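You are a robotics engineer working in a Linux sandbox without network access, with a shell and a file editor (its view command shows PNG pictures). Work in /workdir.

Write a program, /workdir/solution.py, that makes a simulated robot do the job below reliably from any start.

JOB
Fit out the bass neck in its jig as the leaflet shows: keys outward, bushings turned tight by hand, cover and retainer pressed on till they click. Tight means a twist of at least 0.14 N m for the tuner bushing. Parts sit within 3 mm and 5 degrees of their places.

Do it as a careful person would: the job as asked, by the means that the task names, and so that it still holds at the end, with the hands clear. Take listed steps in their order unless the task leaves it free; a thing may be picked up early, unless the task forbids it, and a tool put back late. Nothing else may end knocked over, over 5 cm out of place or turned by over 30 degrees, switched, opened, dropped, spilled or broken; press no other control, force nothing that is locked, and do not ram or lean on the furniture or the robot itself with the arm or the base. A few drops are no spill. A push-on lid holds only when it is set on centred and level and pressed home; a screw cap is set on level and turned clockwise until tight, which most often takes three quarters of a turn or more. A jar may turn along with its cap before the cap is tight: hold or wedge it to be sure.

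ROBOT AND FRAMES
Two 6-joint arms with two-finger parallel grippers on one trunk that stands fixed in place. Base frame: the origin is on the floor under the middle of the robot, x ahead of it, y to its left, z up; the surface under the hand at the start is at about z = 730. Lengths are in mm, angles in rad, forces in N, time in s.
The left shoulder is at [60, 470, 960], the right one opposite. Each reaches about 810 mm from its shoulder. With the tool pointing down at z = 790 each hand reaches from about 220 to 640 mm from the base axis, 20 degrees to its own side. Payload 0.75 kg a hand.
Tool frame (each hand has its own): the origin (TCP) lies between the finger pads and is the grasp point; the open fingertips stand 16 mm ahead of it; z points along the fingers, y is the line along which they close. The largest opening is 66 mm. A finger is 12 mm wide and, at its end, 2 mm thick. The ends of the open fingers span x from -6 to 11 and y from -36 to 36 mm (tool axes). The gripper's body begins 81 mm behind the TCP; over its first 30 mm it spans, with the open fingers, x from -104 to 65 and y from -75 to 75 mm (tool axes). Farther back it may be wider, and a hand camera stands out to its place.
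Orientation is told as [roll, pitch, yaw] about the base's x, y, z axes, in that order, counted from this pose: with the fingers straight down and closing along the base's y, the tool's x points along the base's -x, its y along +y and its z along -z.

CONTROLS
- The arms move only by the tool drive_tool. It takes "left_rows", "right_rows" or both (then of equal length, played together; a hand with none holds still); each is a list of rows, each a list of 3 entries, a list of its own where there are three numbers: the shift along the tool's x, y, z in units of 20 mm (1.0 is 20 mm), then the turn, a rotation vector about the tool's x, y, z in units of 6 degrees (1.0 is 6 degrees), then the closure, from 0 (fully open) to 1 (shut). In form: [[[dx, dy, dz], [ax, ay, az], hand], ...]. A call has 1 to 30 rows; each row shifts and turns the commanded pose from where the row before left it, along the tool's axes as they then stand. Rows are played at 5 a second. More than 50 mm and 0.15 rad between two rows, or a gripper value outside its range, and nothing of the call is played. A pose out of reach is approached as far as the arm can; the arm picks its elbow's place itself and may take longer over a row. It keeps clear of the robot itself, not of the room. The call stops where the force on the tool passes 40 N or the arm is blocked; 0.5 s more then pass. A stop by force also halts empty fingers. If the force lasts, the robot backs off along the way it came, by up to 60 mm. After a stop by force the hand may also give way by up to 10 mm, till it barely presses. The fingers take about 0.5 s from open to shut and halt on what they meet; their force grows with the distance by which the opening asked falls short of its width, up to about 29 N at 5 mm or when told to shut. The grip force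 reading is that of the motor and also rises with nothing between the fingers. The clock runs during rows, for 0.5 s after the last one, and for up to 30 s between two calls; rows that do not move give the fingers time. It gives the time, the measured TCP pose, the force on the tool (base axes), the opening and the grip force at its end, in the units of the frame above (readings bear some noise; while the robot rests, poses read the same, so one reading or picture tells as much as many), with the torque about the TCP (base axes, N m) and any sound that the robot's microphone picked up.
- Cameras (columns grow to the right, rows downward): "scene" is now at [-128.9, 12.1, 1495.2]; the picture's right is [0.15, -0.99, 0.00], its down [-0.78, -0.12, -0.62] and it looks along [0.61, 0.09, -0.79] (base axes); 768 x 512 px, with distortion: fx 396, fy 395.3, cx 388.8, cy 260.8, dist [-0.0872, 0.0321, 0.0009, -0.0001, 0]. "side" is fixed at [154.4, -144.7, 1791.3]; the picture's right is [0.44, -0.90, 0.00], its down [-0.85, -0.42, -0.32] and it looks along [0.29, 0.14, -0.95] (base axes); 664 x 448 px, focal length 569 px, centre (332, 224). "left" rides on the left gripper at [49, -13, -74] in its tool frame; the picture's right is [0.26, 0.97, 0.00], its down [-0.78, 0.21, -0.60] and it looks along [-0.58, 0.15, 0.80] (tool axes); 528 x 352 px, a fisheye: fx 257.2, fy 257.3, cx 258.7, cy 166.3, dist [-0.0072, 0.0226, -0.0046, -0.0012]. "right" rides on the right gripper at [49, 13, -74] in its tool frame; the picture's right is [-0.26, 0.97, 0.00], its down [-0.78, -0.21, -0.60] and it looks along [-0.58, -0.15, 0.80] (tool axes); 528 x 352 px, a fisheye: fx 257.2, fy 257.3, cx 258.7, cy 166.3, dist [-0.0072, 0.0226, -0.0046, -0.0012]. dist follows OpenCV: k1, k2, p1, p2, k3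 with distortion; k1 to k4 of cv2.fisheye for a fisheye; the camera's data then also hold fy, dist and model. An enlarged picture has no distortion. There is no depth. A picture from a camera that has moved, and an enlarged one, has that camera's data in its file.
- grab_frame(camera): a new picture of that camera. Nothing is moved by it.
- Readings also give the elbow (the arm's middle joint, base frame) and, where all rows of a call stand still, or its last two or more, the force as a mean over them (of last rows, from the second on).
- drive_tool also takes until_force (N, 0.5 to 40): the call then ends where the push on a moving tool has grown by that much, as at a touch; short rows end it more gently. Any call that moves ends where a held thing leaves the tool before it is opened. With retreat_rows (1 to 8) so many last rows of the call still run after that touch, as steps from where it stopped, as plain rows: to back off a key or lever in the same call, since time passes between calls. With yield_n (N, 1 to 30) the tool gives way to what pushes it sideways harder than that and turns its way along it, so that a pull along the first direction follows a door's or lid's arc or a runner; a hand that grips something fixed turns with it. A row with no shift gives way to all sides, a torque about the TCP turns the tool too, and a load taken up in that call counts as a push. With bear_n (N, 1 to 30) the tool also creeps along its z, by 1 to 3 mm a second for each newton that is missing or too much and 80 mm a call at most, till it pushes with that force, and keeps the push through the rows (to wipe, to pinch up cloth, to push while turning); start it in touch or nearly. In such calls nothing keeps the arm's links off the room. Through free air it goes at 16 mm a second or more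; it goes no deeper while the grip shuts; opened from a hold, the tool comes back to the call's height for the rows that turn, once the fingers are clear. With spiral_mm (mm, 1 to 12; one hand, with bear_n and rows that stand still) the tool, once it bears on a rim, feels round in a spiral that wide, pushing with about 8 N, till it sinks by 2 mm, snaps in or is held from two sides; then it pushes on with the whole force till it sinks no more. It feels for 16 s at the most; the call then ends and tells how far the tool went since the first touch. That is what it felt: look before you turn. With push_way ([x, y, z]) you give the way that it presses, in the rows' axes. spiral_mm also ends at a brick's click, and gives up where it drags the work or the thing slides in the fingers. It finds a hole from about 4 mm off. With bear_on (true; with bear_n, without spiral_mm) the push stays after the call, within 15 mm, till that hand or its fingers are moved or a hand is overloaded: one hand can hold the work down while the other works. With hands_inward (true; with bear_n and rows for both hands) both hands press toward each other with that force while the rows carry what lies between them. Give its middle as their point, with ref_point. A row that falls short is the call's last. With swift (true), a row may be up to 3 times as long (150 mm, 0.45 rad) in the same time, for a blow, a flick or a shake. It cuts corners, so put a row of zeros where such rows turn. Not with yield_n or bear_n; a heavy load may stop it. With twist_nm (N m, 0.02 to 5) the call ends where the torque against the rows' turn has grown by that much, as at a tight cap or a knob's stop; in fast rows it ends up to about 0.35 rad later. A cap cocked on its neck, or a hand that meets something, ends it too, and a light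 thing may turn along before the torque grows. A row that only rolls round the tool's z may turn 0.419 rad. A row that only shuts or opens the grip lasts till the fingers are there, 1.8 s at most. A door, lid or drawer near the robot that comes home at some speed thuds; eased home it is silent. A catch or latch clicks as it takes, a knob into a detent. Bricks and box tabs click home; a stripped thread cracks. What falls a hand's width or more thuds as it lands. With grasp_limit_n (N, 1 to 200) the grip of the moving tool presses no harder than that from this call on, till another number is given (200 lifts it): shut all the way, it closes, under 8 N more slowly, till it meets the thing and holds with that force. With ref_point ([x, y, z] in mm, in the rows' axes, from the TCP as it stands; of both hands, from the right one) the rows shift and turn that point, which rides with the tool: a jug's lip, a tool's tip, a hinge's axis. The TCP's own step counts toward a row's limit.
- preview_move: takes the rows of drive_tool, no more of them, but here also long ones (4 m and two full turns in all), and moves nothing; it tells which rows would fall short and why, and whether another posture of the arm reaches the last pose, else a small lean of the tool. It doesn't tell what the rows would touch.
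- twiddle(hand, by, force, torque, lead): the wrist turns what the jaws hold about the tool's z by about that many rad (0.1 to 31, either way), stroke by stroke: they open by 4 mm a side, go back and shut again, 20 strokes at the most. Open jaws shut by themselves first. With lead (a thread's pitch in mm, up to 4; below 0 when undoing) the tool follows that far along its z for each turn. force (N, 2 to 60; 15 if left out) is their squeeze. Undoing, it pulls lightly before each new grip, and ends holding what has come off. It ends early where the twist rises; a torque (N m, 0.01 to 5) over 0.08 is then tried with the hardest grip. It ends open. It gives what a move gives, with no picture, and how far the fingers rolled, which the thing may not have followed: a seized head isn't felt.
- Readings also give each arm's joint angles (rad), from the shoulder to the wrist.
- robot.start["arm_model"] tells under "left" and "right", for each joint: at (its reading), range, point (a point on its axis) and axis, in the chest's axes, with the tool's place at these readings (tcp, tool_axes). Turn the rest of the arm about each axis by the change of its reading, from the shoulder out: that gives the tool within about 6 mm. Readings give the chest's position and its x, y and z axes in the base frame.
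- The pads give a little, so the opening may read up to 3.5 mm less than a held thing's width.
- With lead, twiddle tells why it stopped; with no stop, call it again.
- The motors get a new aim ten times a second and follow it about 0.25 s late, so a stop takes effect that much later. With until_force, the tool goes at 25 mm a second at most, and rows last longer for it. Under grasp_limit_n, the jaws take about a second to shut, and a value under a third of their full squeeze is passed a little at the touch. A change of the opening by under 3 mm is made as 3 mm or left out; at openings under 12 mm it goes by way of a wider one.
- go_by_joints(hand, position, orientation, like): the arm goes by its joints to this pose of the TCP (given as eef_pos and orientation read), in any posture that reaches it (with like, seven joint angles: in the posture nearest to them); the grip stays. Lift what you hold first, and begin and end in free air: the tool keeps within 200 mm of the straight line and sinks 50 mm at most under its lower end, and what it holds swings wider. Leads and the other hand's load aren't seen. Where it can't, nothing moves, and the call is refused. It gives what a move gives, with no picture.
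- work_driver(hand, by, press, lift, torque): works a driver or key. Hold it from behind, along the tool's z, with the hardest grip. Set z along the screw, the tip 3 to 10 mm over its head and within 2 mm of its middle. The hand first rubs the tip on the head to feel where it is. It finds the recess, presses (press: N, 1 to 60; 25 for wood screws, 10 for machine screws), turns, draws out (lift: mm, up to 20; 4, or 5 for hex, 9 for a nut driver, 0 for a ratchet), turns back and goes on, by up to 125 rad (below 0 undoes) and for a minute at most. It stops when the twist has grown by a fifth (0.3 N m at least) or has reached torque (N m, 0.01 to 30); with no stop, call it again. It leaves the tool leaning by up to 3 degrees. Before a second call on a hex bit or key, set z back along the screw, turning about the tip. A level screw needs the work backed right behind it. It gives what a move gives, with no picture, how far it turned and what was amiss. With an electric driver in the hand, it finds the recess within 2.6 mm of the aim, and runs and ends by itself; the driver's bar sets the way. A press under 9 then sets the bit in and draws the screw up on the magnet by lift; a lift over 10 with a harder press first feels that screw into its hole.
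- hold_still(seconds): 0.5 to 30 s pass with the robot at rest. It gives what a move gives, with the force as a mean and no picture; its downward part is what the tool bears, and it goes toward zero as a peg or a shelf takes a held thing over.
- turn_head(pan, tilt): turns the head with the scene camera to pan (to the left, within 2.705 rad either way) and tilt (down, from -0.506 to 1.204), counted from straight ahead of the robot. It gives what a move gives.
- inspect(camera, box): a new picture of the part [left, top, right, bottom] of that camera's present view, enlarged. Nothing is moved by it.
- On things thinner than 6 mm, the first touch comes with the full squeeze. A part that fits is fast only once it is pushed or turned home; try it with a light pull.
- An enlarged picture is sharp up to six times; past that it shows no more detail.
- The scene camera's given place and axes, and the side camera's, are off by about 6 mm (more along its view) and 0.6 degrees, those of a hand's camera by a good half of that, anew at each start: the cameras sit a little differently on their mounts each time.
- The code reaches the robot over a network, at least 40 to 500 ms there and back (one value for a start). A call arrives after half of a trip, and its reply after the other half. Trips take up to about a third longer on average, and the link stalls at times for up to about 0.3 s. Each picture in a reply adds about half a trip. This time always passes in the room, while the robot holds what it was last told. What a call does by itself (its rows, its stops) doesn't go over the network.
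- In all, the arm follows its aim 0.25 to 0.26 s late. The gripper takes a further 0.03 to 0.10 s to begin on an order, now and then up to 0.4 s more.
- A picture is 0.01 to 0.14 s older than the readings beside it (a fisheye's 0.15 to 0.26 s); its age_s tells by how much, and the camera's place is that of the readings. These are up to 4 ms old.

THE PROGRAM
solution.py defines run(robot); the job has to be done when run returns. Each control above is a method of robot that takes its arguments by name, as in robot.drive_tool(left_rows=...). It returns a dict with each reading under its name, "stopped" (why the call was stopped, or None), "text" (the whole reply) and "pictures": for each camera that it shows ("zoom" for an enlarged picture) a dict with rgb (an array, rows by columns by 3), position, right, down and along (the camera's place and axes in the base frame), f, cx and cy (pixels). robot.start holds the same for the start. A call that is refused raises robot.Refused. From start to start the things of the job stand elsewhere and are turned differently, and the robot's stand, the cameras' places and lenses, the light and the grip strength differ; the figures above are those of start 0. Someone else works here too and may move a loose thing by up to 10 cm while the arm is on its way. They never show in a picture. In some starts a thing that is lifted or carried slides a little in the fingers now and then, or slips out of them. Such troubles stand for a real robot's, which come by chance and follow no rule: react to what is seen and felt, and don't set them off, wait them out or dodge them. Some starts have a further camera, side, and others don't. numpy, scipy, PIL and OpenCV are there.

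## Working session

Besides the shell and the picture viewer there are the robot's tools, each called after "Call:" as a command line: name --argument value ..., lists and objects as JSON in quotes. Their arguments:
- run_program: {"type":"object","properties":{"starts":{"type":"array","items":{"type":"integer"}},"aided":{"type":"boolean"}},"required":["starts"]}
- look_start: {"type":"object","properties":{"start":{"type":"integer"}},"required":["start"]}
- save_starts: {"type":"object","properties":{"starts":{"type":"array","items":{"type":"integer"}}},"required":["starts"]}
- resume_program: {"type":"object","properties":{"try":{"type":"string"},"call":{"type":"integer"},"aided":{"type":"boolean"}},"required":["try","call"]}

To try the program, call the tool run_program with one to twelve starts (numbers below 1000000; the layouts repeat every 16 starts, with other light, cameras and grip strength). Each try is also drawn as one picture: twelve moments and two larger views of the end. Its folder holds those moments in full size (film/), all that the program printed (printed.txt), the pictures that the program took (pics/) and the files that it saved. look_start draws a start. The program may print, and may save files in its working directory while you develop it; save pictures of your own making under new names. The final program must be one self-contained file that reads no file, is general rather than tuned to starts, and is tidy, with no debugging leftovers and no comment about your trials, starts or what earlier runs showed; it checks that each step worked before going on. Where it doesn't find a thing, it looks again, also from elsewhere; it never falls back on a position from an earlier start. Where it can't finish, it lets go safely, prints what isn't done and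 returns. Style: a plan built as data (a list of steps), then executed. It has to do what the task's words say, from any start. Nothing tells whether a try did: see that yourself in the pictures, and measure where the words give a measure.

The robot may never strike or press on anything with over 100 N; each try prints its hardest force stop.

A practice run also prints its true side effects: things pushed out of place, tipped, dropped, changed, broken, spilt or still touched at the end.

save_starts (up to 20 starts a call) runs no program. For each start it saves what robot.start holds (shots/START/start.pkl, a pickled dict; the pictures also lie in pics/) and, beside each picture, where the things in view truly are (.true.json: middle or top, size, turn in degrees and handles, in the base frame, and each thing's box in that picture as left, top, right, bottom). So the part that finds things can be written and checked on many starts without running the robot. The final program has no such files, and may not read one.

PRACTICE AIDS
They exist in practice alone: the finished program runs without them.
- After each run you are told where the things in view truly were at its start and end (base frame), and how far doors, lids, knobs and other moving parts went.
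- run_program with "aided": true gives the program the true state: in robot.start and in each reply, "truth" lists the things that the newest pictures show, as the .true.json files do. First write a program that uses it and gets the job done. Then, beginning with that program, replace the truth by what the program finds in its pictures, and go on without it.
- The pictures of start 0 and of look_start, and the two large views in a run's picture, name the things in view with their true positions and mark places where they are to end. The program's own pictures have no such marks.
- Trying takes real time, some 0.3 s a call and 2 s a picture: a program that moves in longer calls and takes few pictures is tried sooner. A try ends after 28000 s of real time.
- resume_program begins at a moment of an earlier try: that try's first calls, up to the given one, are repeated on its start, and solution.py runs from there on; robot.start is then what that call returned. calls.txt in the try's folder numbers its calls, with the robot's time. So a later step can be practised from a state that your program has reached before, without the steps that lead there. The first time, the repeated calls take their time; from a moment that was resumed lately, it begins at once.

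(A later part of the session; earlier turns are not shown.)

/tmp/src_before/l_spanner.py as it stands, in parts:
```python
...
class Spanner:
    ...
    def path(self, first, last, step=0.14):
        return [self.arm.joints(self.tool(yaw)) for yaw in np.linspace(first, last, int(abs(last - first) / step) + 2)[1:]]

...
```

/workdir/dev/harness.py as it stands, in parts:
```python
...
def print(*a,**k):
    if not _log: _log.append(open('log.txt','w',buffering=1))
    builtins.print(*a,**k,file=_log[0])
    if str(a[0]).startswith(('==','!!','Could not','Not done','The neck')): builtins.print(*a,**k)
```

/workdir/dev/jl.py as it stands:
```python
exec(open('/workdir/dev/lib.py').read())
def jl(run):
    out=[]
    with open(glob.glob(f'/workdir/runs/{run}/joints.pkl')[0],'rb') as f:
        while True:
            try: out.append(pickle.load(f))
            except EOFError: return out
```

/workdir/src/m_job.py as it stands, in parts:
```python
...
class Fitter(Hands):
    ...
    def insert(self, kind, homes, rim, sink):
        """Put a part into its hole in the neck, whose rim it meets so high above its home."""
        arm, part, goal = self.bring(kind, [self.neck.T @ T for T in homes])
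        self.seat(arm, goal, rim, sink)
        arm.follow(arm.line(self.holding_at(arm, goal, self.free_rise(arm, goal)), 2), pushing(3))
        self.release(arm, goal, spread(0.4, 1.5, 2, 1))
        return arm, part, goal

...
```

```bash
cd /workdir && cat src/j_survey.py
```

```text
# ------------------------------------------------------------- finding things

# The kinds of loose parts, with about the area in square millimetres that each shows.
LOOSE = {"tuner": 1100, "washer": 250, "bushing": 185, "nut": 300, "cover": 450, "retainer": 150}
LEANS = [rz(2 * np.pi * k / n) @ ry(tilt * DEG) @ Z for tilt, n in ((18, 6), (36, 10)) for k in range(n)]
TILES = [np.array([x, y, 0.0]) for x in (-35, 115, 265, 415) for y in range(-540, 461, 200)]
TILE_HALF, TILE_PIXELS, MAT_HEIGHT = (80, 105), np.array([64, 43]), 740.0


class Chart:
    """The edges of a view by their direction, laid out on a level grid a little above a point."""

    def __init__(self, view, foot, half, pixel, margin):
        self.view, self.centre, self.pixel = view, foot + 8 * Z, pixel
        self.half, self.margin = (np.array(half) / pixel).astype(int), int(margin / pixel)
        dx, dy = (cv2.Sobel(view.image, -1, *order) / 8 for order in ((1, 0), (0, 1)))
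        xx, yy, xy = (dx * dx).sum(2), (dy * dy).sum(2), (dx * dy).sum(2)
        contrast = ((xx + yy) / 2 + np.hypot((xx - yy) / 2, xy)) / (2.5 + 0.05 * view.image.mean(2)) ** 2
        strength, angle = view.gate * contrast / (1 + contrast), np.arctan2(2 * xy, xx - yy)
        xs, ys = (np.arange(-n, n + 1) * pixel for n in self.half + self.margin)
        uv = view.project(self.centre + np.stack(np.meshgrid(xs, ys, 0.0, indexing="ij"), -1)[:, :, 0])
        slack = np.ones((1 + 2 * int(0.6 * pixel * view.f[0] / length(view.eye - self.centre) + 0.5),) * 2)
        maps = np.array([view.sample(uv, cv2.dilate(strength * np.maximum(np.cos(angle - k * np.pi / 4), 0) ** 2, slack))
                         for k in range(8)])
        self.maps = (maps - 0.6 * maps.mean(0)) * view.within(uv)

    def scores(self, shape, T):
        """How well the edges fit a shape at T, for each shift on the grid; both main directions have to fit."""
        trace, eye = Trace(self.view, shape, T, most=90), self.view.eye
        rays = apply(T, trace.points) - eye
        cells = (eye + rays * (self.centre[2] - eye[2]) / rays[:, 2:] - self.centre)[:, :2] / self.pixel
        cells = np.clip(cells.round().astype(int) + self.margin, 0, 2 * self.margin)
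        doubled = (trace.normals @ (1, 1j)) ** 2
        turns = (np.angle(doubled) * 4 / np.pi).round().astype(int) % 8
        crosswise = ((doubled * np.conj(doubled @ trace.span)).real < 0).astype(int)
        totals, (rows, columns) = np.zeros((2, *(2 * self.half + 1)), np.float32), 2 * self.half + 1
        for (i, j), k, half, span in zip(cells, turns, crosswise, trace.span):
            cv2.scaleAdd(self.maps[k, i:i + rows, j:j + columns], span, totals[half], totals[half])
        means = totals / (np.bincount(crosswise, trace.span, 2)[:, None, None] + 1e-6).astype(np.float32)
        return 0.7 * means.min(0) + 0.3 * means.max(0)

    def best(self, shape, poses, count, least):
        """The best places for a shape in one of these poses, each with its score."""
        scores = np.array([self.scores(shape, T) for T in poses])
        top = scores.max(0)
        peaks = np.argwhere((top >= cv2.dilate(top, np.ones((13, 13)))) & (top > least))
        return [(top[i, j], shifted(poses[scores[:, i, j].argmax()], np.r_[((i, j) - self.half) * self.pixel, 0]))
                for i, j in sorted(peaks, key=lambda peak: -top[tuple(peak)])[:count]]


def outlines(view, shape, foot, half):
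    """The best places for a large shape that lies flat near a point."""
    middle = shape.rows[:, :3].mean(0) * (1, 1, 0)
    poses = [at(*foot, turn) @ at(*-middle) for turn in np.arange(0, 360, 1.5) * DEG]
    return [T for _, T in Chart(view, foot, half, 4.0, 600).best(shape, poses, 3, 0.0)]


def narrowed(views, shape, T, cov, known=()):
    """A shape's fit to several views, one after the other."""
    backed = span = 0.0
    for view in views:
        fit = match(view, shape, T, cov + spread(0.2, 0.2, 0.02, 0.02), known)
        if fit.score > 0.4 and fit.span > 150:
            drive = (fit.information + np.linalg.inv(3 * cov)) @ gap(T, fit.T)
            cov = np.linalg.inv(np.linalg.inv(cov) + fit.information)
            T = nudged(T, cov @ drive)
        backed, span = backed + fit.score * fit.span, span + fit.span
    return Fit(T, np.linalg.inv(cov), backed / (span + 1e-9), span)


def turnings(kind, up, foot):
    """Poses of a shape that rests at a point, turned all round in steps that suit its size."""
    shape = SHAPES[kind]
    period = 2 * np.pi / (KINDS[kind].folds if abs(up[2]) == 1 else 1)
    count = int(np.ceil(period / np.clip(4 / shape.radius, 3 * DEG, 20 * DEG)))
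    return [at(*foot, period * k / count) @ resting(shape, up) for k in range(count)]


def square(size):
    return np.ones((2 * int(size / 2) + 1,) * 2, np.uint8)


def shades(view):
    """How grey and how black each pixel is, as the parts look from afar."""
    logs = np.log(view.image + 14)
    tint = logs - logs.mean(2, keepdims=True)
    return (1 / (1 + ((tint * tint).sum(2) / 0.15 ** 2) ** 3),
            (tint[..., 0] > tint[..., 1]) / (1 + (view.image.max(2) / 55) ** 8))


def sift(view, foot):
    """Keep only the edges beside grey or black."""
    scale = view.f[0] / length(view.eye - foot)
    odd = cv2.erode(np.maximum(*shades(view)).astype(np.float32), np.ones((int(0.5 * scale + 1),) * 2))
    view.gate = cv2.dilate(odd, np.ones((2 * int(1.2 * scale + 0.5) + 1,) * 2))


def explain(view, known):
    """Make a view blind to the edges of known things."""
    for shape, T in known:
        trace = Trace(view, shape, T, [other for other in known if other[1] is not T], 4000)
        along = trace.normals[:, ::-1] * (1, -1) * trace.scale[:, None] * shape.step * 0.6
        cv2.polylines(view.blind, np.stack([trace.uv - along, trace.uv + along], 1).round().astype(np.int32), False, 1, 3)


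def foot_of(shape, T):
    """The point under a shape's middle at the height of its lowest corner."""
    return np.r_[apply(T, shape.middle)[:2], apply(T, shape.corners)[:, 2].min()]


def grounded(kind, T, eye, known):
    """A part seen at T, moved along the line of sight on to what bears it; and whether that is level there."""
    shape = SHAPES[kind]
    middle, foot = apply(T, shape.middle), foot_of(shape, T)[2]
    levels = [place[2, 3] + top for other, place in known if other is SHAPES["neck"] for top in (BOARD_Z, HEAD_Z)]
    for level in sorted(levels + [PLATE_Z, POCKET_Z, 0.0, TABLE_Z] + [8.0] * (kind == "washer"), reverse=True):
        shift = (eye - middle) * (level - foot) / (eye - middle)[2]
        under = np.r_[(middle + shift)[:2], level - 0.5]
        if any(other.inside(apply(inv(place), [under]))[0] for other, place in known):
            break
    return shifted(T, shift), np.abs(under[[0, 0, 1, 1]] - MAT).min() > 0.7 * shape.radius


class Sighting:
    """A part that a picture may show; worth is the length of its edges that is found beyond chance."""

    def __init__(self, kind, view, fit, cov, level):
        self.kind, self.shape, self.view, self.cov, self.level = kind, SHAPES[kind], view, cov, level
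        self.thing = None
        self.take(fit)

    def take(self, fit):
        self.T, self.score, self.worth = fit.T, fit.score, (fit.score - 0.25) * fit.span * (1 + 0.15 * self.level)
        self.foot = foot_of(self.shape, fit.T)


def sightings(view, foot, half, kinds, known, thorough):
    """What a sifted view may show of parts round a point: upright ones, or with more thoroughness
    also lying and then leaning ones."""
    chart = Chart(view, foot, half, 1.0, 70)
    if (chart.maps.max(0)[55:-55, 55:-55] > 0.4).sum() < 60:
        return []
    found = []
    for kind in kinds:
        shape, lies = SHAPES[kind], KINDS[kind].lies[:None if thorough else 1]
        leans = LEANS[:0 if thorough < 2 else None]
        guesses = [(*guess, k < len(lies)) for k, up in enumerate(lies + leans)
                   for guess in chart.best(shape, turnings(kind, up, foot), 6, 0.22)]
        for _, T, rests in sorted(guesses, key=lambda guess: -guess[0] - 0.03 * guess[2])[:12 + 6 * thorough]:
            T, level = grounded(kind, T, view.eye, known)
            middle, level = apply(T, shape.middle), level and rests
            cov = about(middle, T, (1.5, 1.5, 0.2, 0.4, 0.4, 6) if level else (2, 2, 4, 6, 6, 6))
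            if middle[0] > MAT[0] - 25:
                fit = refine(view, shape, T, T, 3 * cov, known, (3.0, 2.0, 1.0))
                found.append(Sighting(kind, view, fit, cov, level))
    return found


def patches(view, foot, half, known, wanted):
    """Grey or black patches that nothing known accounts for, each taken for the likeliest kind of part."""
    scale, odd = view.f[0] / length(view.eye - foot), np.maximum(*shades(view)) > 0.5
    for shape, T in known:
        for _, _, corners in shape.solids[2 * (shape is SHAPES["kit"]):]:
            view.blank(apply(T, corners))
    odd = (odd & (cv2.dilate(view.blind, square(3 * scale)) == 0)).astype(np.uint8)
    odd = cv2.morphologyEx(cv2.morphologyEx(odd, cv2.MORPH_CLOSE, square(scale)), cv2.MORPH_OPEN, square(2.5 * scale))
    count, labels = cv2.connectedComponents(cv2.dilate(odd, square(8 * scale)))
    found = []
    for rows, columns in (np.nonzero((labels == k) & (odd > 0)) for k in range(1, count)):
        area, black = len(rows) / scale ** 2, np.median(view.image[rows, columns].max(1)) < 60
        kind = min(LOOSE, key=lambda kind: abs(np.log(area / LOOSE[kind])) - 0.5 * (black and kind == "cover") - (kind in wanted))
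        shape, ray = SHAPES[kind], view.T[:3, :3] @ np.r_[((columns.mean(), rows.mean()) - view.c) / view.f, 1]
        middle = view.eye + ray * (0.5 * shape.middle[2] - view.eye[2]) / ray[2]
        if area > 60 and (np.abs(middle - foot)[:2] < half).all() and middle[0] > MAT[0]:
            fit = Fit(at(*(middle - shape.middle)[:2], 0), None, 0.5, min(1.3 * area, 200))
            found.append(Sighting(kind, view, fit, spread(5, 5, 5, 5), False))
    return found


def distinct(seen, least):
    """The best of these sightings, each with edges of its own."""
    kept = []
    for one in sorted(seen, key=lambda one: -one.worth):
        if one.worth > least:
            eye = one.view.eye
            points = apply(one.T, one.shape.showing(apply(inv(one.T), eye))[::3, :3])
            taken = [other.shape.hides(apply(inv(other.T), points + (points - eye) * 0.2), apply(inv(other.T), eye), 1.5)
                     for other in kept]
            if np.sum(taken, 0).astype(bool).mean() < 0.3:
                kept.append(one)
    return kept


class Scout(Cell):
    """Finding the kit and its parts. Leads are sightings that no hand's camera has confirmed yet."""

    def __init__(self, robot):
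        super().__init__(robot)
        self.leads, self.neck, self.white = [], None, None

    def known(self):
        return [(thing.shape, thing.T) for thing in self.things if thing.sure or thing.kind not in LOOSE]

    def forget(self, things):
        for thing in things:
            self.things.remove(thing)
            self.belief.forget(thing)

    def kit_fit(self, views, T, cov):
        return narrowed(views, self.kit.shape, T, cov, [(shape, T @ place) for shape, place in self.known()[1:]])

    def overview(self):
        """Find the kit with the head's camera; gives the whole picture and its enlarged tiles in the kit's frame,
        with their colours set so that the jig's plate is a light grey."""
        anchor = self.neck if self.neck and self.neck.fitted else self.kit
        for pan, tilt in ((0.0, 0.95), (0.3, 0.85), (-0.3, 0.85)):
            self.robot.turn_head(pan=pan, tilt=tilt)
            whole = View(self.robot.grab_frame(camera="scene")["pictures"]["scene"])
            places = outlines(whole, anchor.shape, np.array([500, 0, MAT_HEIGHT + anchor.T[2, 3]]), (350, 450))
            fit = max((self.kit_fit([whole], T @ inv(anchor.T), spread(8, 8, 0.8, 1.5)) for T in places),
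                      key=lambda fit: fit.score)
            if fit.score > 0.45:
                break
        else:
            raise Trouble("the jig is not seen")
        views = [whole]
        for foot in TILES:
            middle = np.clip(whole.project(apply(fit.T, foot + 8 * Z)), TILE_PIXELS, whole.size - TILE_PIXELS)
            box = np.r_[middle - TILE_PIXELS, middle + TILE_PIXELS].round().astype(int)
            views.append(View(self.robot.inspect(camera="scene", box=box.tolist())["pictures"]["zoom"]))
        T = self.kit_fit(views + views, fit.T, spread(4, 6, 0.6, 0.6)).T
        upright = rot(np.cross(T[:3, 2], Z))
        self.place_kit(pose(upright @ T[:3, :3], whole.eye + upright @ (T[:3, 3] - whole.eye)))
        for view in views:
            view.T = inv(T) @ view.T
        if self.white is None:
            self.white = np.median(whole.sample(whole.project([(JIG_X, y, PLATE_Z) for y in range(-320, -190, 5)])), 0)
        for view in views:
            view.image *= 205 / self.white
        return views

    def place_kit(self, T):
        """Tell the arms where the kit stands, unless they know that already."""
        if self.kit_place is None or length(gap(self.kit_place, T) * (1, 1, 0, 0, 0, 400)) > 4:
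            self.kit_place = T
            for arm in self.arms.values():
                arm.start_over(inv(T))

    def place_neck(self, views):
        shape = SHAPES["neck"]
        fits = [narrowed(views, shape, T, about(apply(T, shape.middle), T, (4, 4, 0.02, 0.003, 0.01, 1)), self.known()[:1])
                for T in outlines(views[0], shape, np.zeros(3), (160, 160))]
        fit = max(fits, key=lambda fit: fit.score)
        if fit.score < 0.45:
            raise Trouble("the neck is not seen lying flat")
        cov = spread(0.5, 0.1, 0.02, 0.1)
        if self.neck is None:
            self.neck = Thing("neck", self.belief, fit.T, cov)
            self.things.append(self.neck)
        self.neck.put(at(*fit.T[:2, 3], 0, yaw_of(fit.T)), cov)
        self.neck.sure = True

    def survey(self):
        """Park the arms and find anew where the loose parts lie."""
        self.park_both()
        views = self.overview()
        self.forget([thing for thing in self.things if thing.kind in LOOSE and not thing.fitted])
        if self.neck is None or not self.neck.fitted:
            self.place_neck(views)
        known, seen = self.known(), []
        for view, foot in zip(views[1:], TILES):
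            for corners in [LEAFLET] + [apply(self.neck.T, solid[2]) for solid in self.neck.shape.solids]:
                view.blank(corners)
            sift(view, foot)
            explain(view, known)
            seen += sightings(view, foot, TILE_HALF, list(filter(self.missing, LOOSE)), known, 0)
        seen = distinct(seen, 12)
        known += [(one.shape, one.T) for one in seen if one.worth > 45]
        wanted = [kind for kind in LOOSE if sum(one.kind == kind and one.worth > 45 for one in seen) < self.missing(kind)]
        for view, foot in zip(views[1:], TILES):
            seen += patches(view, foot, TILE_HALF, known, wanted)
        seen = distinct(seen, 12)
        self.leads = seen
        for kind in LOOSE:
            for one in [one for one in seen if one.kind == kind and one.worth > 35][:self.missing(kind)]:
                one.thing = Thing(kind, self.belief, one.T, one.cov)
                self.things.append(one.thing)
        for arm in self.arms.values():
            if not arm.oriented:
                self.orient(arm)

    def missing(self, kind):
        return KINDS[kind].count - len(self.parts(kind, True))

    def examine(self, kind, foot):
        """Look closely at a place, and put what is seen there in place of what was supposed."""
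        known, views = self.known(), []
        for swing, tilt in ((0, -10), (75, 15)):
            views.append(self.visit(foot + 10 * Z, 60 + 0.6 * SHAPES[kind].radius, swing, tilt))
            explain(views[-1], known)
            if len(views) == 1:
                seen = sorted(sightings(views[0], foot, (15, 15), [kind], known, 1), key=lambda one: -one.worth)
                if seen and seen[0].level and seen[0].score > 0.55 and seen[0].worth > 80 and not any(
                        one.worth > 0.75 * seen[0].worth and abs(one.T[2, 2] - seen[0].T[2, 2]) > 0.1 for one in seen):
                    break
        else:
            for kinds in ([kind], LOOSE):
                seen = [one for view in views for one in sightings(view, foot, (25, 25), kinds, known, 2)]
                seen = sorted(seen, key=lambda one: -one.worth)[:12]
                for one in seen:
                    one.take(narrowed(views, one.shape, one.T, one.cov, known))
                seen = sorted([one for one in seen if one.score > 0.45 and one.worth > 100], key=lambda one: -one.worth)
                if seen and seen[0].score > 0.55:
                    break
        spots = [foot] + [one.foot for one in seen[:1]]
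        spent = [lead for lead in self.leads if min(length((lead.foot - spot)[:2]) for spot in spots) < 12]
        self.leads = [lead for lead in self.leads if lead not in spent]
        self.forget([lead.thing for lead in spent if lead.thing])
        for one in seen[:1]:
            part = Thing(one.kind, self.belief, one.T, one.cov * (1.0 if one.level else 0.1))
            self.things.append(part)
            self.aim_view(views[-1])
            part.sure = self.measure(views[-1], part).found
            if part.sure:
                return part
            self.forget([part])

    def refind(self, part):
        """Look anew where a part was last; if it is gone from there, no loose part is trusted any more."""
        part.sure = False
        T = grounded(part.kind, part.T, part.centre + 1000 * Z, self.known())[0]
        try:
            found = part is not self.neck and self.examine(part.kind, foot_of(part.shape, T))
        finally:
            self.forget([part] * (part in self.things and part is not self.neck))
        if not found or found.kind != part.kind:
            self.leads = []
            for thing in self.things:
                thing.sure = thing.fitted

    def sweep(self):
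        """Search the table with the hands' cameras."""
        known, seen = self.known(), []
        kinds = [kind for kind in LOOSE if len(self.parts(kind)) < self.missing(kind)]
        for foot in TILES[:18]:
            with contextlib.suppress(Trouble):
                view = self.visit(foot, 130, 0, -20, size=None)
                view.blank(LEAFLET)
                explain(view, known)
                seen += sightings(view, foot, TILE_HALF, kinds, known, 1)
        self.leads += distinct(seen, 12)

    def find(self, kind):
        """A loose part of this kind that a hand's camera has confirmed."""
        for search, tries in ((None, 1), (self.survey, 6), (self.sweep, 10)):
            if search:
                search()
            for k in range(tries + 1):
                for part in reversed(self.parts(kind)):
                    if part.sure:
                        return part
                if self.leads and k < tries:
                    lead = max(self.leads, key=lambda lead: lead.worth * (5 if lead.kind == kind else 0.1 if lead.thing else 1))
                    self.examine(lead.kind, lead.foot)
        raise Trouble(f"no {kind} is found")
```

```bash
cd /workdir && cat src/k_hands.py dev/harness.py dev/e19.py dev/mk
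```

```text
# ------------------------------------------------------------------- handling

ON_THE_FLAT = spread(5, 0.1, 0.2, 10)
NECK_WEIGHT = 7.0


def pushing(force):
    return np.array([0, 0, -force, 0, 0, 0.0])


def backed(tool, height):
    """A tool's pose raised in the way that keeps a part midway between its fingers."""
    return shifted(tool, height * unit(Z - tool[:3, 1] * tool[2, 1]))


class Hands(Scout):
    """Picking up, setting down and seating."""

    def opening_for(self, part, job):
        tool = backed(part.T @ job.grip, 4)
        widths = np.minimum(OPENING, job.pinch.width + np.array([20.0, 15.0, 10.0, 7.0]))
        return max(widths, key=lambda w: min(self.room(tool, w, part), (w - job.pinch.width) / 2, 3.5))

    def pick(self, part, job):
        """Take a part by a grip and lift it; False if it lies otherwise than planned for."""
        arm, expected = job.arm, part.T
        opening = self.opening_for(part, job)
        arm.closure = 1 - opening / OPENING
        over = apply(part.T, part.shape.corners)[:, 2].max() - apply(part.T @ job.grip, tip_corners(0))[:, 2].min() + 3
        self.travel(arm, backed(part.T @ job.grip, max(over + 4, 24)))
        bias = np.zeros(3)
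        for attempt in range(5):
            if not self.look(arm, apply(part.T, job.pinch.point), part, ON_THE_FLAT):
                raise Trouble(f"a {part.kind} is not where it was seen", part)
            moved = gap(expected, part.T)
            if length(moved[:3]) > 6 or length(moved[3:]) > 10 * DEG:
                return False
            arm.settle(backed(part.T @ job.grip, 10 if opening > job.pinch.width + 18 else max(over, 8)), 1.0, 3)
            if attempt == 0:
                self.look(arm, apply(part.T, job.pinch.point), part, ON_THE_FLAT)
            tool = part.T @ job.grip
            lands = self.room(shifted(tool, -1.5 * Z), job.pinch.width + 2, part, cap=1.0) < 0
            arm.follow(arm.line(shifted(tool, -Z - bias), 5), pushing(4 * lands))
            if lands and arm.tool[2, 3] > tool[2, 3] + 0.9:
                arm.follow([arm.joints(shifted(tool, -Z - bias))] * 2, pushing(6.5))
            miss = gap(tool, arm.tool)
            if length(miss[:2]) < 2.0 and abs(miss[2]) < (1.5 if lands else 2.0):
                break
            bias = np.clip(bias + 0.7 * miss[:3], -3, 3)
            arm.move(backed(arm.tool, 14), 7)
        else:
            raise Trouble(f"the fingers do not get round the {part.kind}")
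        arm.grip(0)
        if abs(arm.width + 1.0 - job.pinch.width) > 2.5:
            raise Trouble(f"the fingers did not close on the {part.kind}", part)
        inside = inv(arm.tool) @ part.T
        inside[1, 3] -= apply(inside, job.pinch.point)[1]
        part.put(inside, about(apply(inside, job.pinch.point), inside, (1, 0.3, 0.7, 0.8, 4, 3)), arm)
        arm.held, arm.job, arm.taken_at = part, job, arm.tool
        arm.load = -pushing(NECK_WEIGHT * (part.kind == "neck"))
        arm.move(shifted(arm.tool, 22 * Z), 6)
        self.check_hold(arm)
        return True

    def check_hold(self, arm, target=None, watcher=None, size=220):
        """See how the part sits in the fingers now."""
        part, inside = arm.held, self.belief[arm.held]
        pivot = apply(inside, arm.job.pinch.point)
        self.belief.fade(part, 1.0, about(pivot, inside, (0.15, 0.03, 0.1, 0.05, 0.5, 0.3)))
        slide = about(pivot, inside, (2.5, 0.3, 2, 1, 10, 6) if part.kind != "neck" else (3, 0.3, 2, 1.5, 3, 1))
        if not self.look(watcher or arm, apply(arm.tool, pivot) if target is None else target, part, slide, size):
            raise Trouble(f"the {part.kind} is not in the fingers as it should be", part)

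    def see(self, arm, part, slide=None):
        """Make out a part that has been let go: from where the hand is, or else from other sides."""
        if not self.look(arm, part.centre, part, slide):
            for swing, tilt in ((0, -10), (70, 10), (-70, 10)):
                if self.measure(self.visit(part.centre, 60, swing, tilt), part, 0.4, slide).found:
                    return
            raise Trouble(f"the {part.kind} is not seen where it was put", part)

    def holding_at(self, arm, T, rise=0.0):
        """The tool's pose that has the held part at T, or so much above it."""
        return shifted(T, rise * Z) @ inv(self.belief[arm.held])

    def release(self, arm, T, cov):
        """Open the fingers and lift them off the part, which is then expected at T."""
        part = arm.held
        arm.load = np.zeros(6)
        arm.grip(arm.width + 9)
        part.put(T, cov)
        arm.held = None
        arm.move(shifted(arm.tool, 28 * Z), 9)

    def free_rise(self, arm, T):
        """How near to T the fingertips let the held part come down."""
        return next((h for h in np.arange(0, 6, 0.5)
                     if self.room(self.holding_at(arm, T, h), arm.width, arm.held, cap=1.0) > 0), 6.0)

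    def set_down(self, arm, T):
        """Stand the held part on a level place, and see how it comes to rest."""
        part = arm.held
        self.travel(arm, self.holding_at(arm, T, 14))
        self.check_hold(arm)
        foot = apply(part.T, part.shape.corners)[:, 2].min() - apply(T, part.shape.corners)[:, 2].min()
        T = shifted(T, (part.T[2, 3] - T[2, 3] - foot) * Z)
        arm.move(self.holding_at(arm, T, self.free_rise(arm, T) - 0.7), 4)
        self.release(arm, shifted(T, (part.T[:3, 3] - T[:3, 3]) * (1, 1, 0)), spread(1.2, 0.1, 0.2, 3))
        if T[2, 2] < 0.9 or not self.look(arm, part.centre, part, ON_THE_FLAT):
            self.refind(part)

    def bring(self, kind, goals):
        """Get a part into a hand that can take it to one of the goals, regrasping on the way."""
        for _ in range(10):
            part = self.find(kind)
            job = Planner(self, part).plan(goals)
            if self.pick(part, job):
                if job.final:
                    return job.arm, part, job.goal
                self.set_down(job.arm, job.goal)
        raise Trouble(f"the {kind} could not be brought to its place")

    def let_go(self, arm):
        """Put back what a hand still holds, open it and lift it clear."""
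        part, arm.trim = arm.held, np.zeros(6)
        if part and arm.width > arm.job.pinch.width - 4:
            with contextlib.suppress(Trouble):
                self.travel(arm, shifted(arm.taken_at, 20 * Z), 25)
                arm.move(shifted(arm.taken_at, 0.5 * Z), 4)
        if part:
            part.put(part.T, spread(3, 1, 3, 3))
        arm.held, arm.load = None, np.zeros(6)
        arm.grip(max(arm.width, min(arm.width + 12, 40 + 26 * (part is self.neck))))
        arm.follow(arm.paced([arm.q, arm.raised(arm.tool, 40)], 10))

    def press(self, part, clicks):
        """Press on a part's top with shut fingers, harder and harder, till there have been so many clicks."""
        def poses_for(arm):
            grid = np.array(list(itertools.product(range(-90, 91, 30), range(0, 46, 5))))
            poses = [tool_at(top, arm.heading(top) + a * DEG, b * DEG) @ at(-TIP[0] - 4.6 * (b > 0), 0, -TIP[2]) for a, b in grid]
            return np.array(poses), ((grid / (90, 15)) ** 2).sum(1)

        top = apply(part.T, part.shape.corners[:, 2].max() * Z)
        arm, T = self.easiest(self.arms.values(), poses_for, lambda T: self.room(T, 0, part) > 1.5)
        arm.closure = 1.0
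        self.travel(arm, shifted(T, 20 * Z))
        self.bearings(arm, top)
        arm.settle(shifted(T, 5 * Z), 0.8, 4)
        arm.move(T, 3)
        for force in (6, 11, 16, 20, 24, 27, 30, 32):
            arm.follow([arm.joints(shifted(T, -Z))] * 2, pushing(force))
            if self.clicks >= clicks or length(arm.force) > 32:
                break
        arm.follow([arm.joints(T)] * 2)
        arm.move(shifted(T, 25 * Z), 8)
        return arm

    def seat(self, arm, goal, rim, sink, force=4.0, tip=(0, 0, 0)):
        """Put the held part's tip into its hole. It meets the rim so high above the goal, and must sink so far."""
        part = arm.held

        def height():
            return apply(part.T, tip)[2] - apply(goal, tip)[2]

        self.travel(arm, self.holding_at(arm, goal, rim + 12))
        for attempt in range(4):
            self.check_hold(arm, apply(goal, tip) + rim * Z)
            arm.settle(self.holding_at(arm, goal, rim + 3.5), 0.8, 3, apply(self.belief[part], tip))
            self.check_hold(arm, apply(goal, tip) + rim * Z)
            arm.move(self.holding_at(arm, goal, rim - 1), 3)
            bias = np.zeros(3)
            for round_ in range(6):
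                if height() < rim - sink:
                    return
                search = (arm.stir, arm.wiggle)[round_ % 2]
                search(shifted(self.holding_at(arm, goal, rim - sink - 0.3), -bias), 1.6 + 0.25 * round_, pushing(force))
                bias[:2] = np.clip(bias + 0.6 * (apply(part.T, tip) - apply(goal, tip)), -2, 2)[:2]
            if height() < rim - sink:
                return
            arm.move(shifted(arm.tool, 12 * Z), 4)
        raise Trouble(f"the {part.kind} does not go in")
# ------------------------------------------------------------ dev harness
import pickle, os, sys, time, types
np.set_printoptions(precision=2,suppress=True,linewidth=200)
class Proxy:
    def __init__(s,robot): s.robot=robot; s.start=robot.start; s.Refused=robot.Refused; s.calls=0; s.truth=robot.start.get('truth'); s.t=robot.start['t']
    def __getattr__(s,name):
        f=getattr(s.robot,name)
        def call(**k):
            r=f(**k); s.calls+=1; s.last=r; s.truth=r.get('truth') or s.truth; s.t=r.get('t',s.t)
            if name in('inspect','grab_frame'): p=next(iter(r['pictures'].values())); s.picture={**p,'rgb':cv2.imencode('.png',np.asarray(p['rgb']))[1]}
            for line in r['text'].split('\n'):
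                if any(w in line.lower() for w in ('sound','click','thud','crack','heard')): print('   [%d] %s'%(s.calls,line[:200]))
            return r
        return call
class _P(pickle.Pickler):
    def persistent_id(s,o):
        if isinstance(o,Proxy): return ('robot',)
        if isinstance(o,Shape):
            for k,v in SHAPES.items():
                if v is o: return ('shape',k)
        if isinstance(o,(type,types.FunctionType)) and globals().get(o.__name__) is o and o.__module__==Shape.__module__: return ('g',o.__name__)
class _U(pickle.Unpickler):
    def persistent_load(s,p): return s.robot if p[0]=='robot' else SHAPES[p[1]] if p[0]=='shape' else globals()[p[1]]
def checkpoint(cell,name,**extra):
    rb=cell.robot
    with open(f'state_{name}.pkl','wb') as f: _P(f).dump((cell,extra,rb.calls,rb.start,rb.truth))
    print(f'-- checkpoint {name} call {rb.calls} t {rb.t}')
def restore(robot,path):
    with open(path,'rb') as f:
        u=_U(f); u.robot=robot; cell,extra,robot.calls,robot.start,robot.truth=u.load()
    for a in cell.arms.values():
        if a.trim.ndim==2: a.trim=np.zeros(6); a.synced=True
        a.phase=getattr(a,'phase',0.); a.clicks=getattr(a,'clicks',0); a.oriented=getattr(a,'oriented',True)
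    if not hasattr(cell,'leads'):
        cell.leads=[]; cell.kit_place=None; cell.neck=cell.things[[t.kind for t in cell.things].index('neck')]
        for t in cell.things: t.sure=True
    cell.threaded=getattr(cell,'threaded',None); cell.clicks_due=getattr(cell,'clicks_due',{}); cell.white=getattr(cell,'white',np.full(3,205.,np.float32))
    return cell,extra
def drive(robot,steps=None,state=None,attempts=5):
    import traceback
    global ATTEMPTS; ATTEMPTS=attempts
    rb=Proxy(robot); f=restore(rb,'/workdir/runs/'+state)[0] if state else Fitter(rb); done=[]
    try:
        for k in steps or range(len(PLAN)):
            print(f'#### step {k} {PLAN[k][0]} call {rb.calls} t {rb.t}')
            if not carry_out(f,*PLAN[k]): print(f'!! gave up at step {k} call {rb.calls}'); break
            checkpoint(f,str(k)); done.append(f'{k}:{rb.calls}')
        f.park_both()
    except Exception: print('!! '+traceback.format_exc()[-700:])
    print('== done',*done[-3:],'t',rb.t,'cpu %.0f'%time.process_time()); return f
_recover=Fitter.recover
def _rec(s,lost):
    print(f'!!   at call {s.robot.calls}'); _recover(s,lost); checkpoint(s,f'r{s.robot.calls}')
Fitter.recover=_rec
def dots(view,items,txt=None):
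    im=view.rgb[...,::-1].copy()
    for shape,T,others in items:
        t=Trace(view,shape,T,others,most=1200)
        if not len(t.uv): continue
        for u,q in zip(t.uv,t.support()):
            cv2.circle(im,(int(u[0]*16),int(u[1]*16)),10,(255,255,0) if q>.4 else (0,0,255),-1,cv2.LINE_AA,4)
    if txt: cv2.putText(im,txt,(5,15),0,.5,(0,255,255))
    return im
def shot(cell,view,txt=''):
    items=[(t.shape,t.T,[(o.shape,o.T) for o in cell.things if o is not t]) for t in cell.things]
    cv2.imwrite(f'ov_{cell.robot.calls:04d}.jpg',dots(view,items,f'{cell.robot.calls} {txt}'),[1,88])
def six(g): return '['+' '.join('%.2f'%v for v in g[:3])+' | '+' '.join('%.1f'%(v/DEG) for v in g[3:])+']'
def truth_list(rb,n):
    out=[]
    for t in (rb.truth['things'] if isinstance(rb.truth,dict) else rb.truth):
        c=np.array(t['centre'])-(n[0],n[1],740); z=t['foot_top_z'][0]-740; y=t['yaw']*DEG; k=t['name'].split()[-1]
        if k=='tuner': y+=np.pi/2; c=c-rz(y)@(21.3,-6.8,0)
        if k in('nut','neck'): y+=np.pi/2
        out.append((k,at(c[0],c[1],z,y),t))
    return out
def truth_setup(cell):
    rb=cell.robot; things=rb.truth['things'] if isinstance(rb.truth,dict) else rb.truth
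    cell.n=n=[t['centre'] for t in things if 'neck' in t['name']][0][:2]
    for a in cell.arms.values(): a.stand(inv(at(n[0],n[1],740)))
    for k,T,t in truth_list(rb,n):
        if t['tilt']<3: cell.things.append(Thing(k,cell.belief,T,spread(1,.1,.1,.3 if k=='neck' else 3)))
def traced(cls,name,show):
    f=getattr(cls,name)
    def g(s,*a,**k):
        pre=show(s,None,True,*a,**k); r=f(s,*a,**k); show(s,(r,pre),False,*a,**k); return r
    setattr(cls,name,g)
_line=[]
def _measure(s,r,before,view,thing,*a,**k):
    if before: return thing.T.copy()
    f,T0=r
    if f.span>120 or thing.kind not in('kit','neck'): _line.append(f'{thing.kind}:{f.score:.2f}/{f.span:.0f}'+('' if f.found else '!')+(' d'+six(gap(T0,thing.T)) if thing.kind!='kit' and length(gap(T0,thing.T)*[1,1,1,30,30,30])>.8 else ''))
    s._view=view
    if k.get('shape'): s._in=1; _look(s,None,False,view.arm); _line.clear()
def _look(s,r,before,arm,*a,**k):
    if before: _line.clear(); s._in=getattr(s,'_in',0)+1; return
    s._in-=1
    if not s._in:
        print(f'  [{s.robot.calls}] look {arm.hand[0]}',*_line); shot(s,s._view); v=s._view; del s._view
        pickle.dump(dict(T=v.T,blind=np.packbits(v.blind),pic=s.robot.picture,things=[(t.kind,t.T,t.sure,t.fitted) for t in s.things]),open(f'view_{s.robot.calls:04d}.pkl','wb'))
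def _examine(s,r,before,kind,foot):
    if before: return time.process_time(),s.robot.calls,list(s.things)
    new=[t for t in s.things if t not in r[1][2]]
    print(f'[{s.robot.calls}] examine {kind}',foot.round(),'->',[(t.kind,t.T[:3,3].round(1),'up',t.T[2,:3].round(2),round(yaw_of(t.T)/DEG)) for t in new],_line[-1:],f'calls {s.robot.calls-r[1][1]} cpu {time.process_time()-r[1][0]:.1f}')
    if hasattr(s,'_view'): shot(s,s._view,'examined'); del s._view
def _survey(s,r,before):
    if before: return time.process_time()
    print(f'[{s.robot.calls}] t={s.robot.t} survey cpu {time.process_time()-r[1]:.0f} neck',six(gap(np.eye(4),s.neck.T)))
    for k in LOOSE: print('    ',k,*[f'{l.worth:.0f}{"*" if l.thing else ""}@({l.foot[0]:.0f},{l.foot[1]:.0f},{l.foot[2]:.0f})' +(f't{np.degrees(np.arccos(np.clip(l.T[2,2],-1,1))):.0f}' if l.T[2,2]<.99 else '') for l in s.leads if l.kind==k])
def _settle(s,r,before,T,*a,**k):
    if before: return s.robot.calls
    print(f'  [{s.robot.calls}] settle {s.robot.calls-r[1]}x',gap(T,s.tool)[:3])
def _move(s,r,before,T,*a,**k):
    if not before: print(f'  [{s.robot.calls}] move',gap(T,s.tool)[:3],'F',s.force)
_jl=[]
def _follow(s,r,before,path,wrench=0.,*a,**k):
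    if before: return s.q.copy(),s.trim.copy()
    if not _jl: _jl.append(open('joints.pkl','wb'))
    pickle.dump(dict(call=s.robot.calls,t=s.robot.t,hand=s.hand,q0=r[1][0],trim=r[1][1],path=np.array(path),wrench=wrench,load=s.load.copy(),q=s.q.copy(),aim=joints_for(s.hand,s.aim)[0],F=s.force,M=s.moment,w=s.width,held=s.held and s.held.kind,by=sys._getframe(2).f_code.co_name,stop=r[0]),_jl[0]); _jl[0].flush()
    if not before and (np.any(wrench) or a or 'width' in k): print(f'  [{s.robot.calls}] push',gap(s.place_of(path[-1]),s.tool)[:3],'F',s.force,'w',s.width,'Mz %.2f'%(-s.moment@tool_reading(s.reply,s.hand)[:3,2]),'STOP' if r[0] else '')
def _grip(s,r,before,w,*a,**k):
    if not before: print(f'  [{s.robot.calls}] grip {w:.0f} ->',s.width,s.reply[s.hand+'_finger_force'])
def _plan(s,r,before,*a,**k):
    if before: return time.process_time()
    c=r[0]; U=s.part.T@c.grip; V=c.goal@c.grip; tl=lambda U:round(angle_between(U[:3,2],-Z)/DEG*np.sign(-U[2,0]))
    print(f'[{s.cell.robot.calls}] t={s.cell.robot.t} plan {s.part.kind} {c.arm.hand} final={c.final} from',s.part.T[:3,3].round(),'to',c.goal[:3,3].round(),f'tilt {tl(U)} {tl(V)} st {[round(float(joints_for(c.arm.hand,inv(c.arm.base)@W)[1])) for W in (U,V)]} w={c.pinch.width} d={c.pinch.depth} cpu {time.process_time()-r[1]:.1f}')
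def _span(s,r,before,*a):
    if not before: s.cell._spanner=s; print(f'  spanner {s.arm.hand} tilt {s.tilt/DEG:.0f} from {s.start/DEG:.0f} to {s.end/DEG:.0f} stretch',[round(float(joints_for(s.arm.hand,inv(s.arm.base)@s.tool(y))[1])) for y in (s.start,(s.start+s.end)/2,s.end)])
for _c,_n,_f in ((Spanner,'__init__',_span),(Cell,'measure',_measure),(Cell,'look',_look),(Cell,'bearings',_look),(Scout,'examine',_examine),(Scout,'survey',_survey),(Arm,'settle',_settle),(Arm,'move',_move),(Arm,'follow',_follow),(Arm,'grip',_grip),(Planner,'plan',_plan)): traced(_c,_n,_f)
PLAN[0]=(PLAN[0][0],Fitter.survey)
import builtins
_log=[]
def print(*a,**k):
    if not _log: _log.append(open('log.txt','w',buffering=1))
    builtins.print(*a,**k,file=_log[0])
    if str(a[0]).startswith(('==','!!','Could not','Not done','The neck')): builtins.print(*a,**k)
def run(robot): drive(robot,attempts=3)
#!/bin/bash
# mk EXPERIMENT.py : solution.py = sources + harness + experiment
cd /workdir; { for f in src/[a-y]_*.py dev/harness.py "$@"; do cat $f; echo; echo; done; } > solution.py; python -c "import ast;ast.parse(open('/workdir/solution.py').read())"
```

```bash
cd /workdir && grep -n "push\|spanner\|Could not\|####" runs/049_start8/log.txt | tail -70 | cut -c1-150
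```

```text
1:  spanner right tilt 25 from 110 to -10 stretch [556, 503, 546]
6:  [631] push [ 0.87 -1.04  0.21] F [-2.8 -5.1 -0.1] w 17.9 Mz -0.01 
8:  [633] push [-1.13  0.88  1.04] F [ 0.2 -0.1 -0.3] w 33.9 Mz 0.02 
10:  [635] push [ 1.17 -0.99  0.13] F [-3.2 -4.3  0.3] w 17.9 Mz -0.01 
12:  [637] push [0.02 0.08 0.4 ] F [1.5 1.  0. ] w 33.9 Mz 0.03 
14:  [639] push [ 0.98 -0.75 -0.45] F [-0.3 -2.9  0.7] w 17.9 Mz 0.00 
16:  [641] push [1.28 2.22 3.71] F [-7.8 -4.6  0. ] w 33.9 Mz -0.05 
20:  [645] push [ 1.81 -1.64  0.33] F [-0.5  0.4  2. ] w 17.9 Mz -0.09 STOP
22:  [647] push [ 0.25 -0.7   0.03] F [ 8.   8.3 -0.4] w 17.9 Mz 0.15 
24:  [649] push [-0.28 -0.81  0.23] F [6.8 8.4 1.3] w 17.9 Mz 0.10 
26:  [651] push [-0.24 -0.6   0.34] F [ 7.9  8.4 -1.6] w 17.9 Mz 0.24 
28:  [653] push [-0.71 -0.59  0.01] F [ 6.8  7.2 -2.4] w 17.9 Mz 0.22 
30:  [655] push [-0.36 -0.22  0.06] F [7.2 7.3 0.5] w 18.2 Mz 0.28 
32:  [657] push [-0.27 -0.13 -0.05] F [3.8 2.7 0.2] w 18.2 Mz 0.24 
34:  [659] push [-0.53 -0.12  0.14] F [4.  2.5 0.3] w 18.2 Mz 0.26 
36:  [661] push [-0.06 -0.17  0.12] F [ 3.6  0.4 -1.5] w 18.2 Mz 0.41 
38:  [663] push [-0.36 -0.04 -0.07] F [2.9 1.  0.5] w 18.2 Mz 0.42 
```

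```bash
cd /workdir && dev/lg 048_start7 55 100 | cut -c1-190 | head -90
```

```text
[56] look r kit:0.94/1519
[58] look r kit:0.80/1681
[60] look r kit:0.92/2007
[62] look r kit:0.93/1837
[62] t=121.9 survey cpu 59 neck [0.01 -0.15 0.00 | 0.0 0.0 -0.0]
tuner 177*@(345,147,-0) 176*@(245,233,0) 175*@(245,47,0) 169*@(245,171,-0) 139*@(241,331,-1)
washer 124*@(72,6,8) 115*@(72,118,8) 112*@(72,230,8) 105*@(72,62,8) 102*@(72,174,8)
bushing 160*@(44,-399,-0) 145*@(158,-411,-0) 97*@(76,-498,-8) 95*@(240,-392,-0) 50*@(183,-538,0)
nut 88*@(200,-393,-0)
cover 50*@(16,-495,0)
retainer 78*@(43,-449,-0)
#### step 1 clear the jig call 62 t 121.9
#### step 2 set tuner 1 in its pocket, key outward call 62 t 121.9
[66] look l kit:0.99/124
[66] examine tuner [345. 147. -0.] -> [('tuner', ([323.1, 142.3, -0.]), 'up', ([-0. , -0.01, 1.]), 32)] ['tuner:0.62/772'] calls 4 cpu 2.8
[66] t=132.3 plan tuner left final=False from [323. 142. -0.] to [46. -110. 0.] tilt 45 45 st [588, 534] w=9.2 d=8 cpu 1.0
[68] look l tuner:0.69/1276
[69] settle 1x [-0.47 -0.18 1.56]
[70] look l tuner:0.63/1252
[71] push [-3.22 1.36 -12.03] F [3. -0.8 -0.5] w 29.1 Mz -0.02
[72] move [-0.3 0.68 -3.41] F [7.3 -2.6 -1.8]
[73] look l tuner:0.58/1126
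[76] settle 3x [-0.68 -0.41 -1.35]
[77] push [-3.74 2.63 -9.01] F [1.2 0.1 0.5] w 29.1 Mz 0.02
[78] move [-0.53 0.03 -2.24] F [-2.4 0.5 -0.4]
[79] look l tuner:0.57/1186
[80] settle 1x [-0.16 0.05 -0.98]
[81] push [-3.5 1.91 -8.21] F [-8.1 3.3 1.] w 29.1 Mz 0.02
[82] move [-0.64 -0.59 -2.05] F [-6.8 1.5 0.3]
[83] look l tuner:0.61/1273 d[0.48 -2.21 0.23 | -0.1 0.0 0.6]
[84] settle 1x [-0.48 -0.26 -0.99]
[85] push [-4.37 2.65 -7.95] F [2. -0.4 1.2] w 29.1 Mz 0.02
[86] move [-0.58 0.48 -4.4] F [7.7 -1.7 -2.5]
[87] look l tuner:0.63/1221 d[-1.21 2.44 -0.18 | -0.0 -0.1 -0.1]
[90] settle 3x [-0.24 -1.03 -0.46]
[91] push [-3.71 2.25 -9.36] F [-2.9 1.4 0.6] w 29.1 Mz -0.03
[92] move [-0.81 0.59 -6.19] F [3.1 -0.9 -1.8]
Could not set tuner 1 in its pocket, key outward: the fingers do not get round the tuner.
!! at call 92
[93] grip 40 -> 40.1 0.0
Could not set tuner 1 in its pocket, key outward: no way is seen to carry the tuner.
!! at call 94
[95] grip 40 -> 40.1 0.0
Could not set tuner 1 in its pocket, key outward: no way is seen to carry the tuner.
!! at call 96
[97] grip 40 -> 40.1 0.1
!! gave up at step 2 call 98
== done 0:62 1:62 t 201.7 cpu 81
!! over AttributeError("'Fitter' object has no attribute '_spanner'")
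```

```bash
cd /workdir && dev/ov 048_start7 66,68,70,73,79,87 3 500 && python - <<'E'
import sys; sys.path.insert(0,'dev')
from jl import jl
import numpy as np
np.set_printoptions(precision=1,suppress=True,linewidth=200)
for e in jl('048_start7'):
    if 67<=e['call']<=80: print(e['call'],e['by'],'n',len(e['path']),'tgt',(e['path'][-1]*1000),'q-t',(e['q']-e['path'][-1])*1000,'aim-t',(e['aim']-e['path'][-1])*1000,'trim',e['trim']*1000)
E
```

```text
[66, 68, 70, 73, 79, 87]
67 cross n 7 tgt [ 346.1 1132.1  702.2  449.6  658.3 -707.7] q-t [ 2.9 -3.8  3.3 -5.6 -5.   5.1] aim-t [  0.  -31.5  -6.5   1.3  -2.6  -0. ] trim [0. 0. 0. 0. 0. 0.]
69 settle n 4 tgt [ 345.8 1181.2  685.9  475.2  629.9 -739.9] q-t [-0.3 -6.1  8.3  7.2 -2.1 -9.1] aim-t [  0.  -31.6  -6.5   1.3  -2.5  -0. ] trim [0. 0. 0. 0. 0. 0.]
71 pick n 3 tgt [ 345.5 1203.4  679.3  488.5  616.1 -754.6] q-t [-0.5 18.  -4.6 -6.5  7.4  5.1] aim-t [  0.1 -14.2  -3.4  -4.3   1.4   5.4] trim [ 0.2  3.6 -4.9 -4.2  1.3  5.4]
72 move n 3 tgt [ 344.8 1189.1  688.4  468.3  639.4 -732.8] q-t [  0.5   9.2  -7.2 -11.    2.1  12.2] aim-t [  0.1 -28.2 -11.   -2.7  -1.3   5.1] trim [ 0.1  3.4 -4.6 -4.   1.2  5.1]
74 settle n 4 tgt [ 346.5 1182.5  682.6  473.1  631.6 -737.4] q-t [-0.8 -1.4 -4.1 -4.4  2.2  2.1] aim-t [  0.1 -28.4 -10.8  -2.4  -1.4   4.8] trim [ 0.1  3.2 -4.3 -3.7  1.1  4.8]
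75 settle n 4 tgt [ 346.5 1182.5  682.6  473.1  631.6 -737.4] q-t [ -0.1  -6.4  17.3   8.5 -12.3 -10.8] aim-t [  0.6 -27.7  -8.3   0.3  -2.8   3.3] trim [ 0.6  3.9 -1.8 -1.  -0.2  3.3]
76 settle n 4 tgt [ 346.5 1182.5  682.6  473.1  631.6 -737.4] q-t [ 0.8  0.7  2.5  0.8 -1.3  3.3] aim-t [  0.6 -25.5 -11.9  -2.8   0.9   6.9] trim [ 0.6  6.1 -5.4 -4.1  3.5  6.9]
77 pick n 2 tgt [ 346.8 1216.   641.9  467.6  637.5 -730.5] q-t [-2.1  3.  16.2  0.3  1.6 -2.8] aim-t [  0.3 -12.1  -4.4  -4.3   3.9   5.8] trim [ 0.4  5.7 -5.9 -4.2  3.7  5.8]
78 move n 3 tgt [ 344.5 1187.7  670.1  454.4  655.8 -716.6] q-t [-0.1  6.5 -3.8  0.3  1.8  1.8] aim-t [  0.4 -26.2 -12.1  -2.7   1.    5.5] trim [ 0.4  5.4 -5.6 -4.   3.5  5.5]
80 settle n 4 tgt [ 347.5 1182.7  681.8  466.   630.4 -728.5] q-t [ 0.4  3.3 -5.2 -6.9  4.5  8.2] aim-t [  0.3 -26.5 -11.8  -2.5   0.8   5.2] trim [ 0.3  5.1 -5.3 -3.8  3.3  5.2]
```

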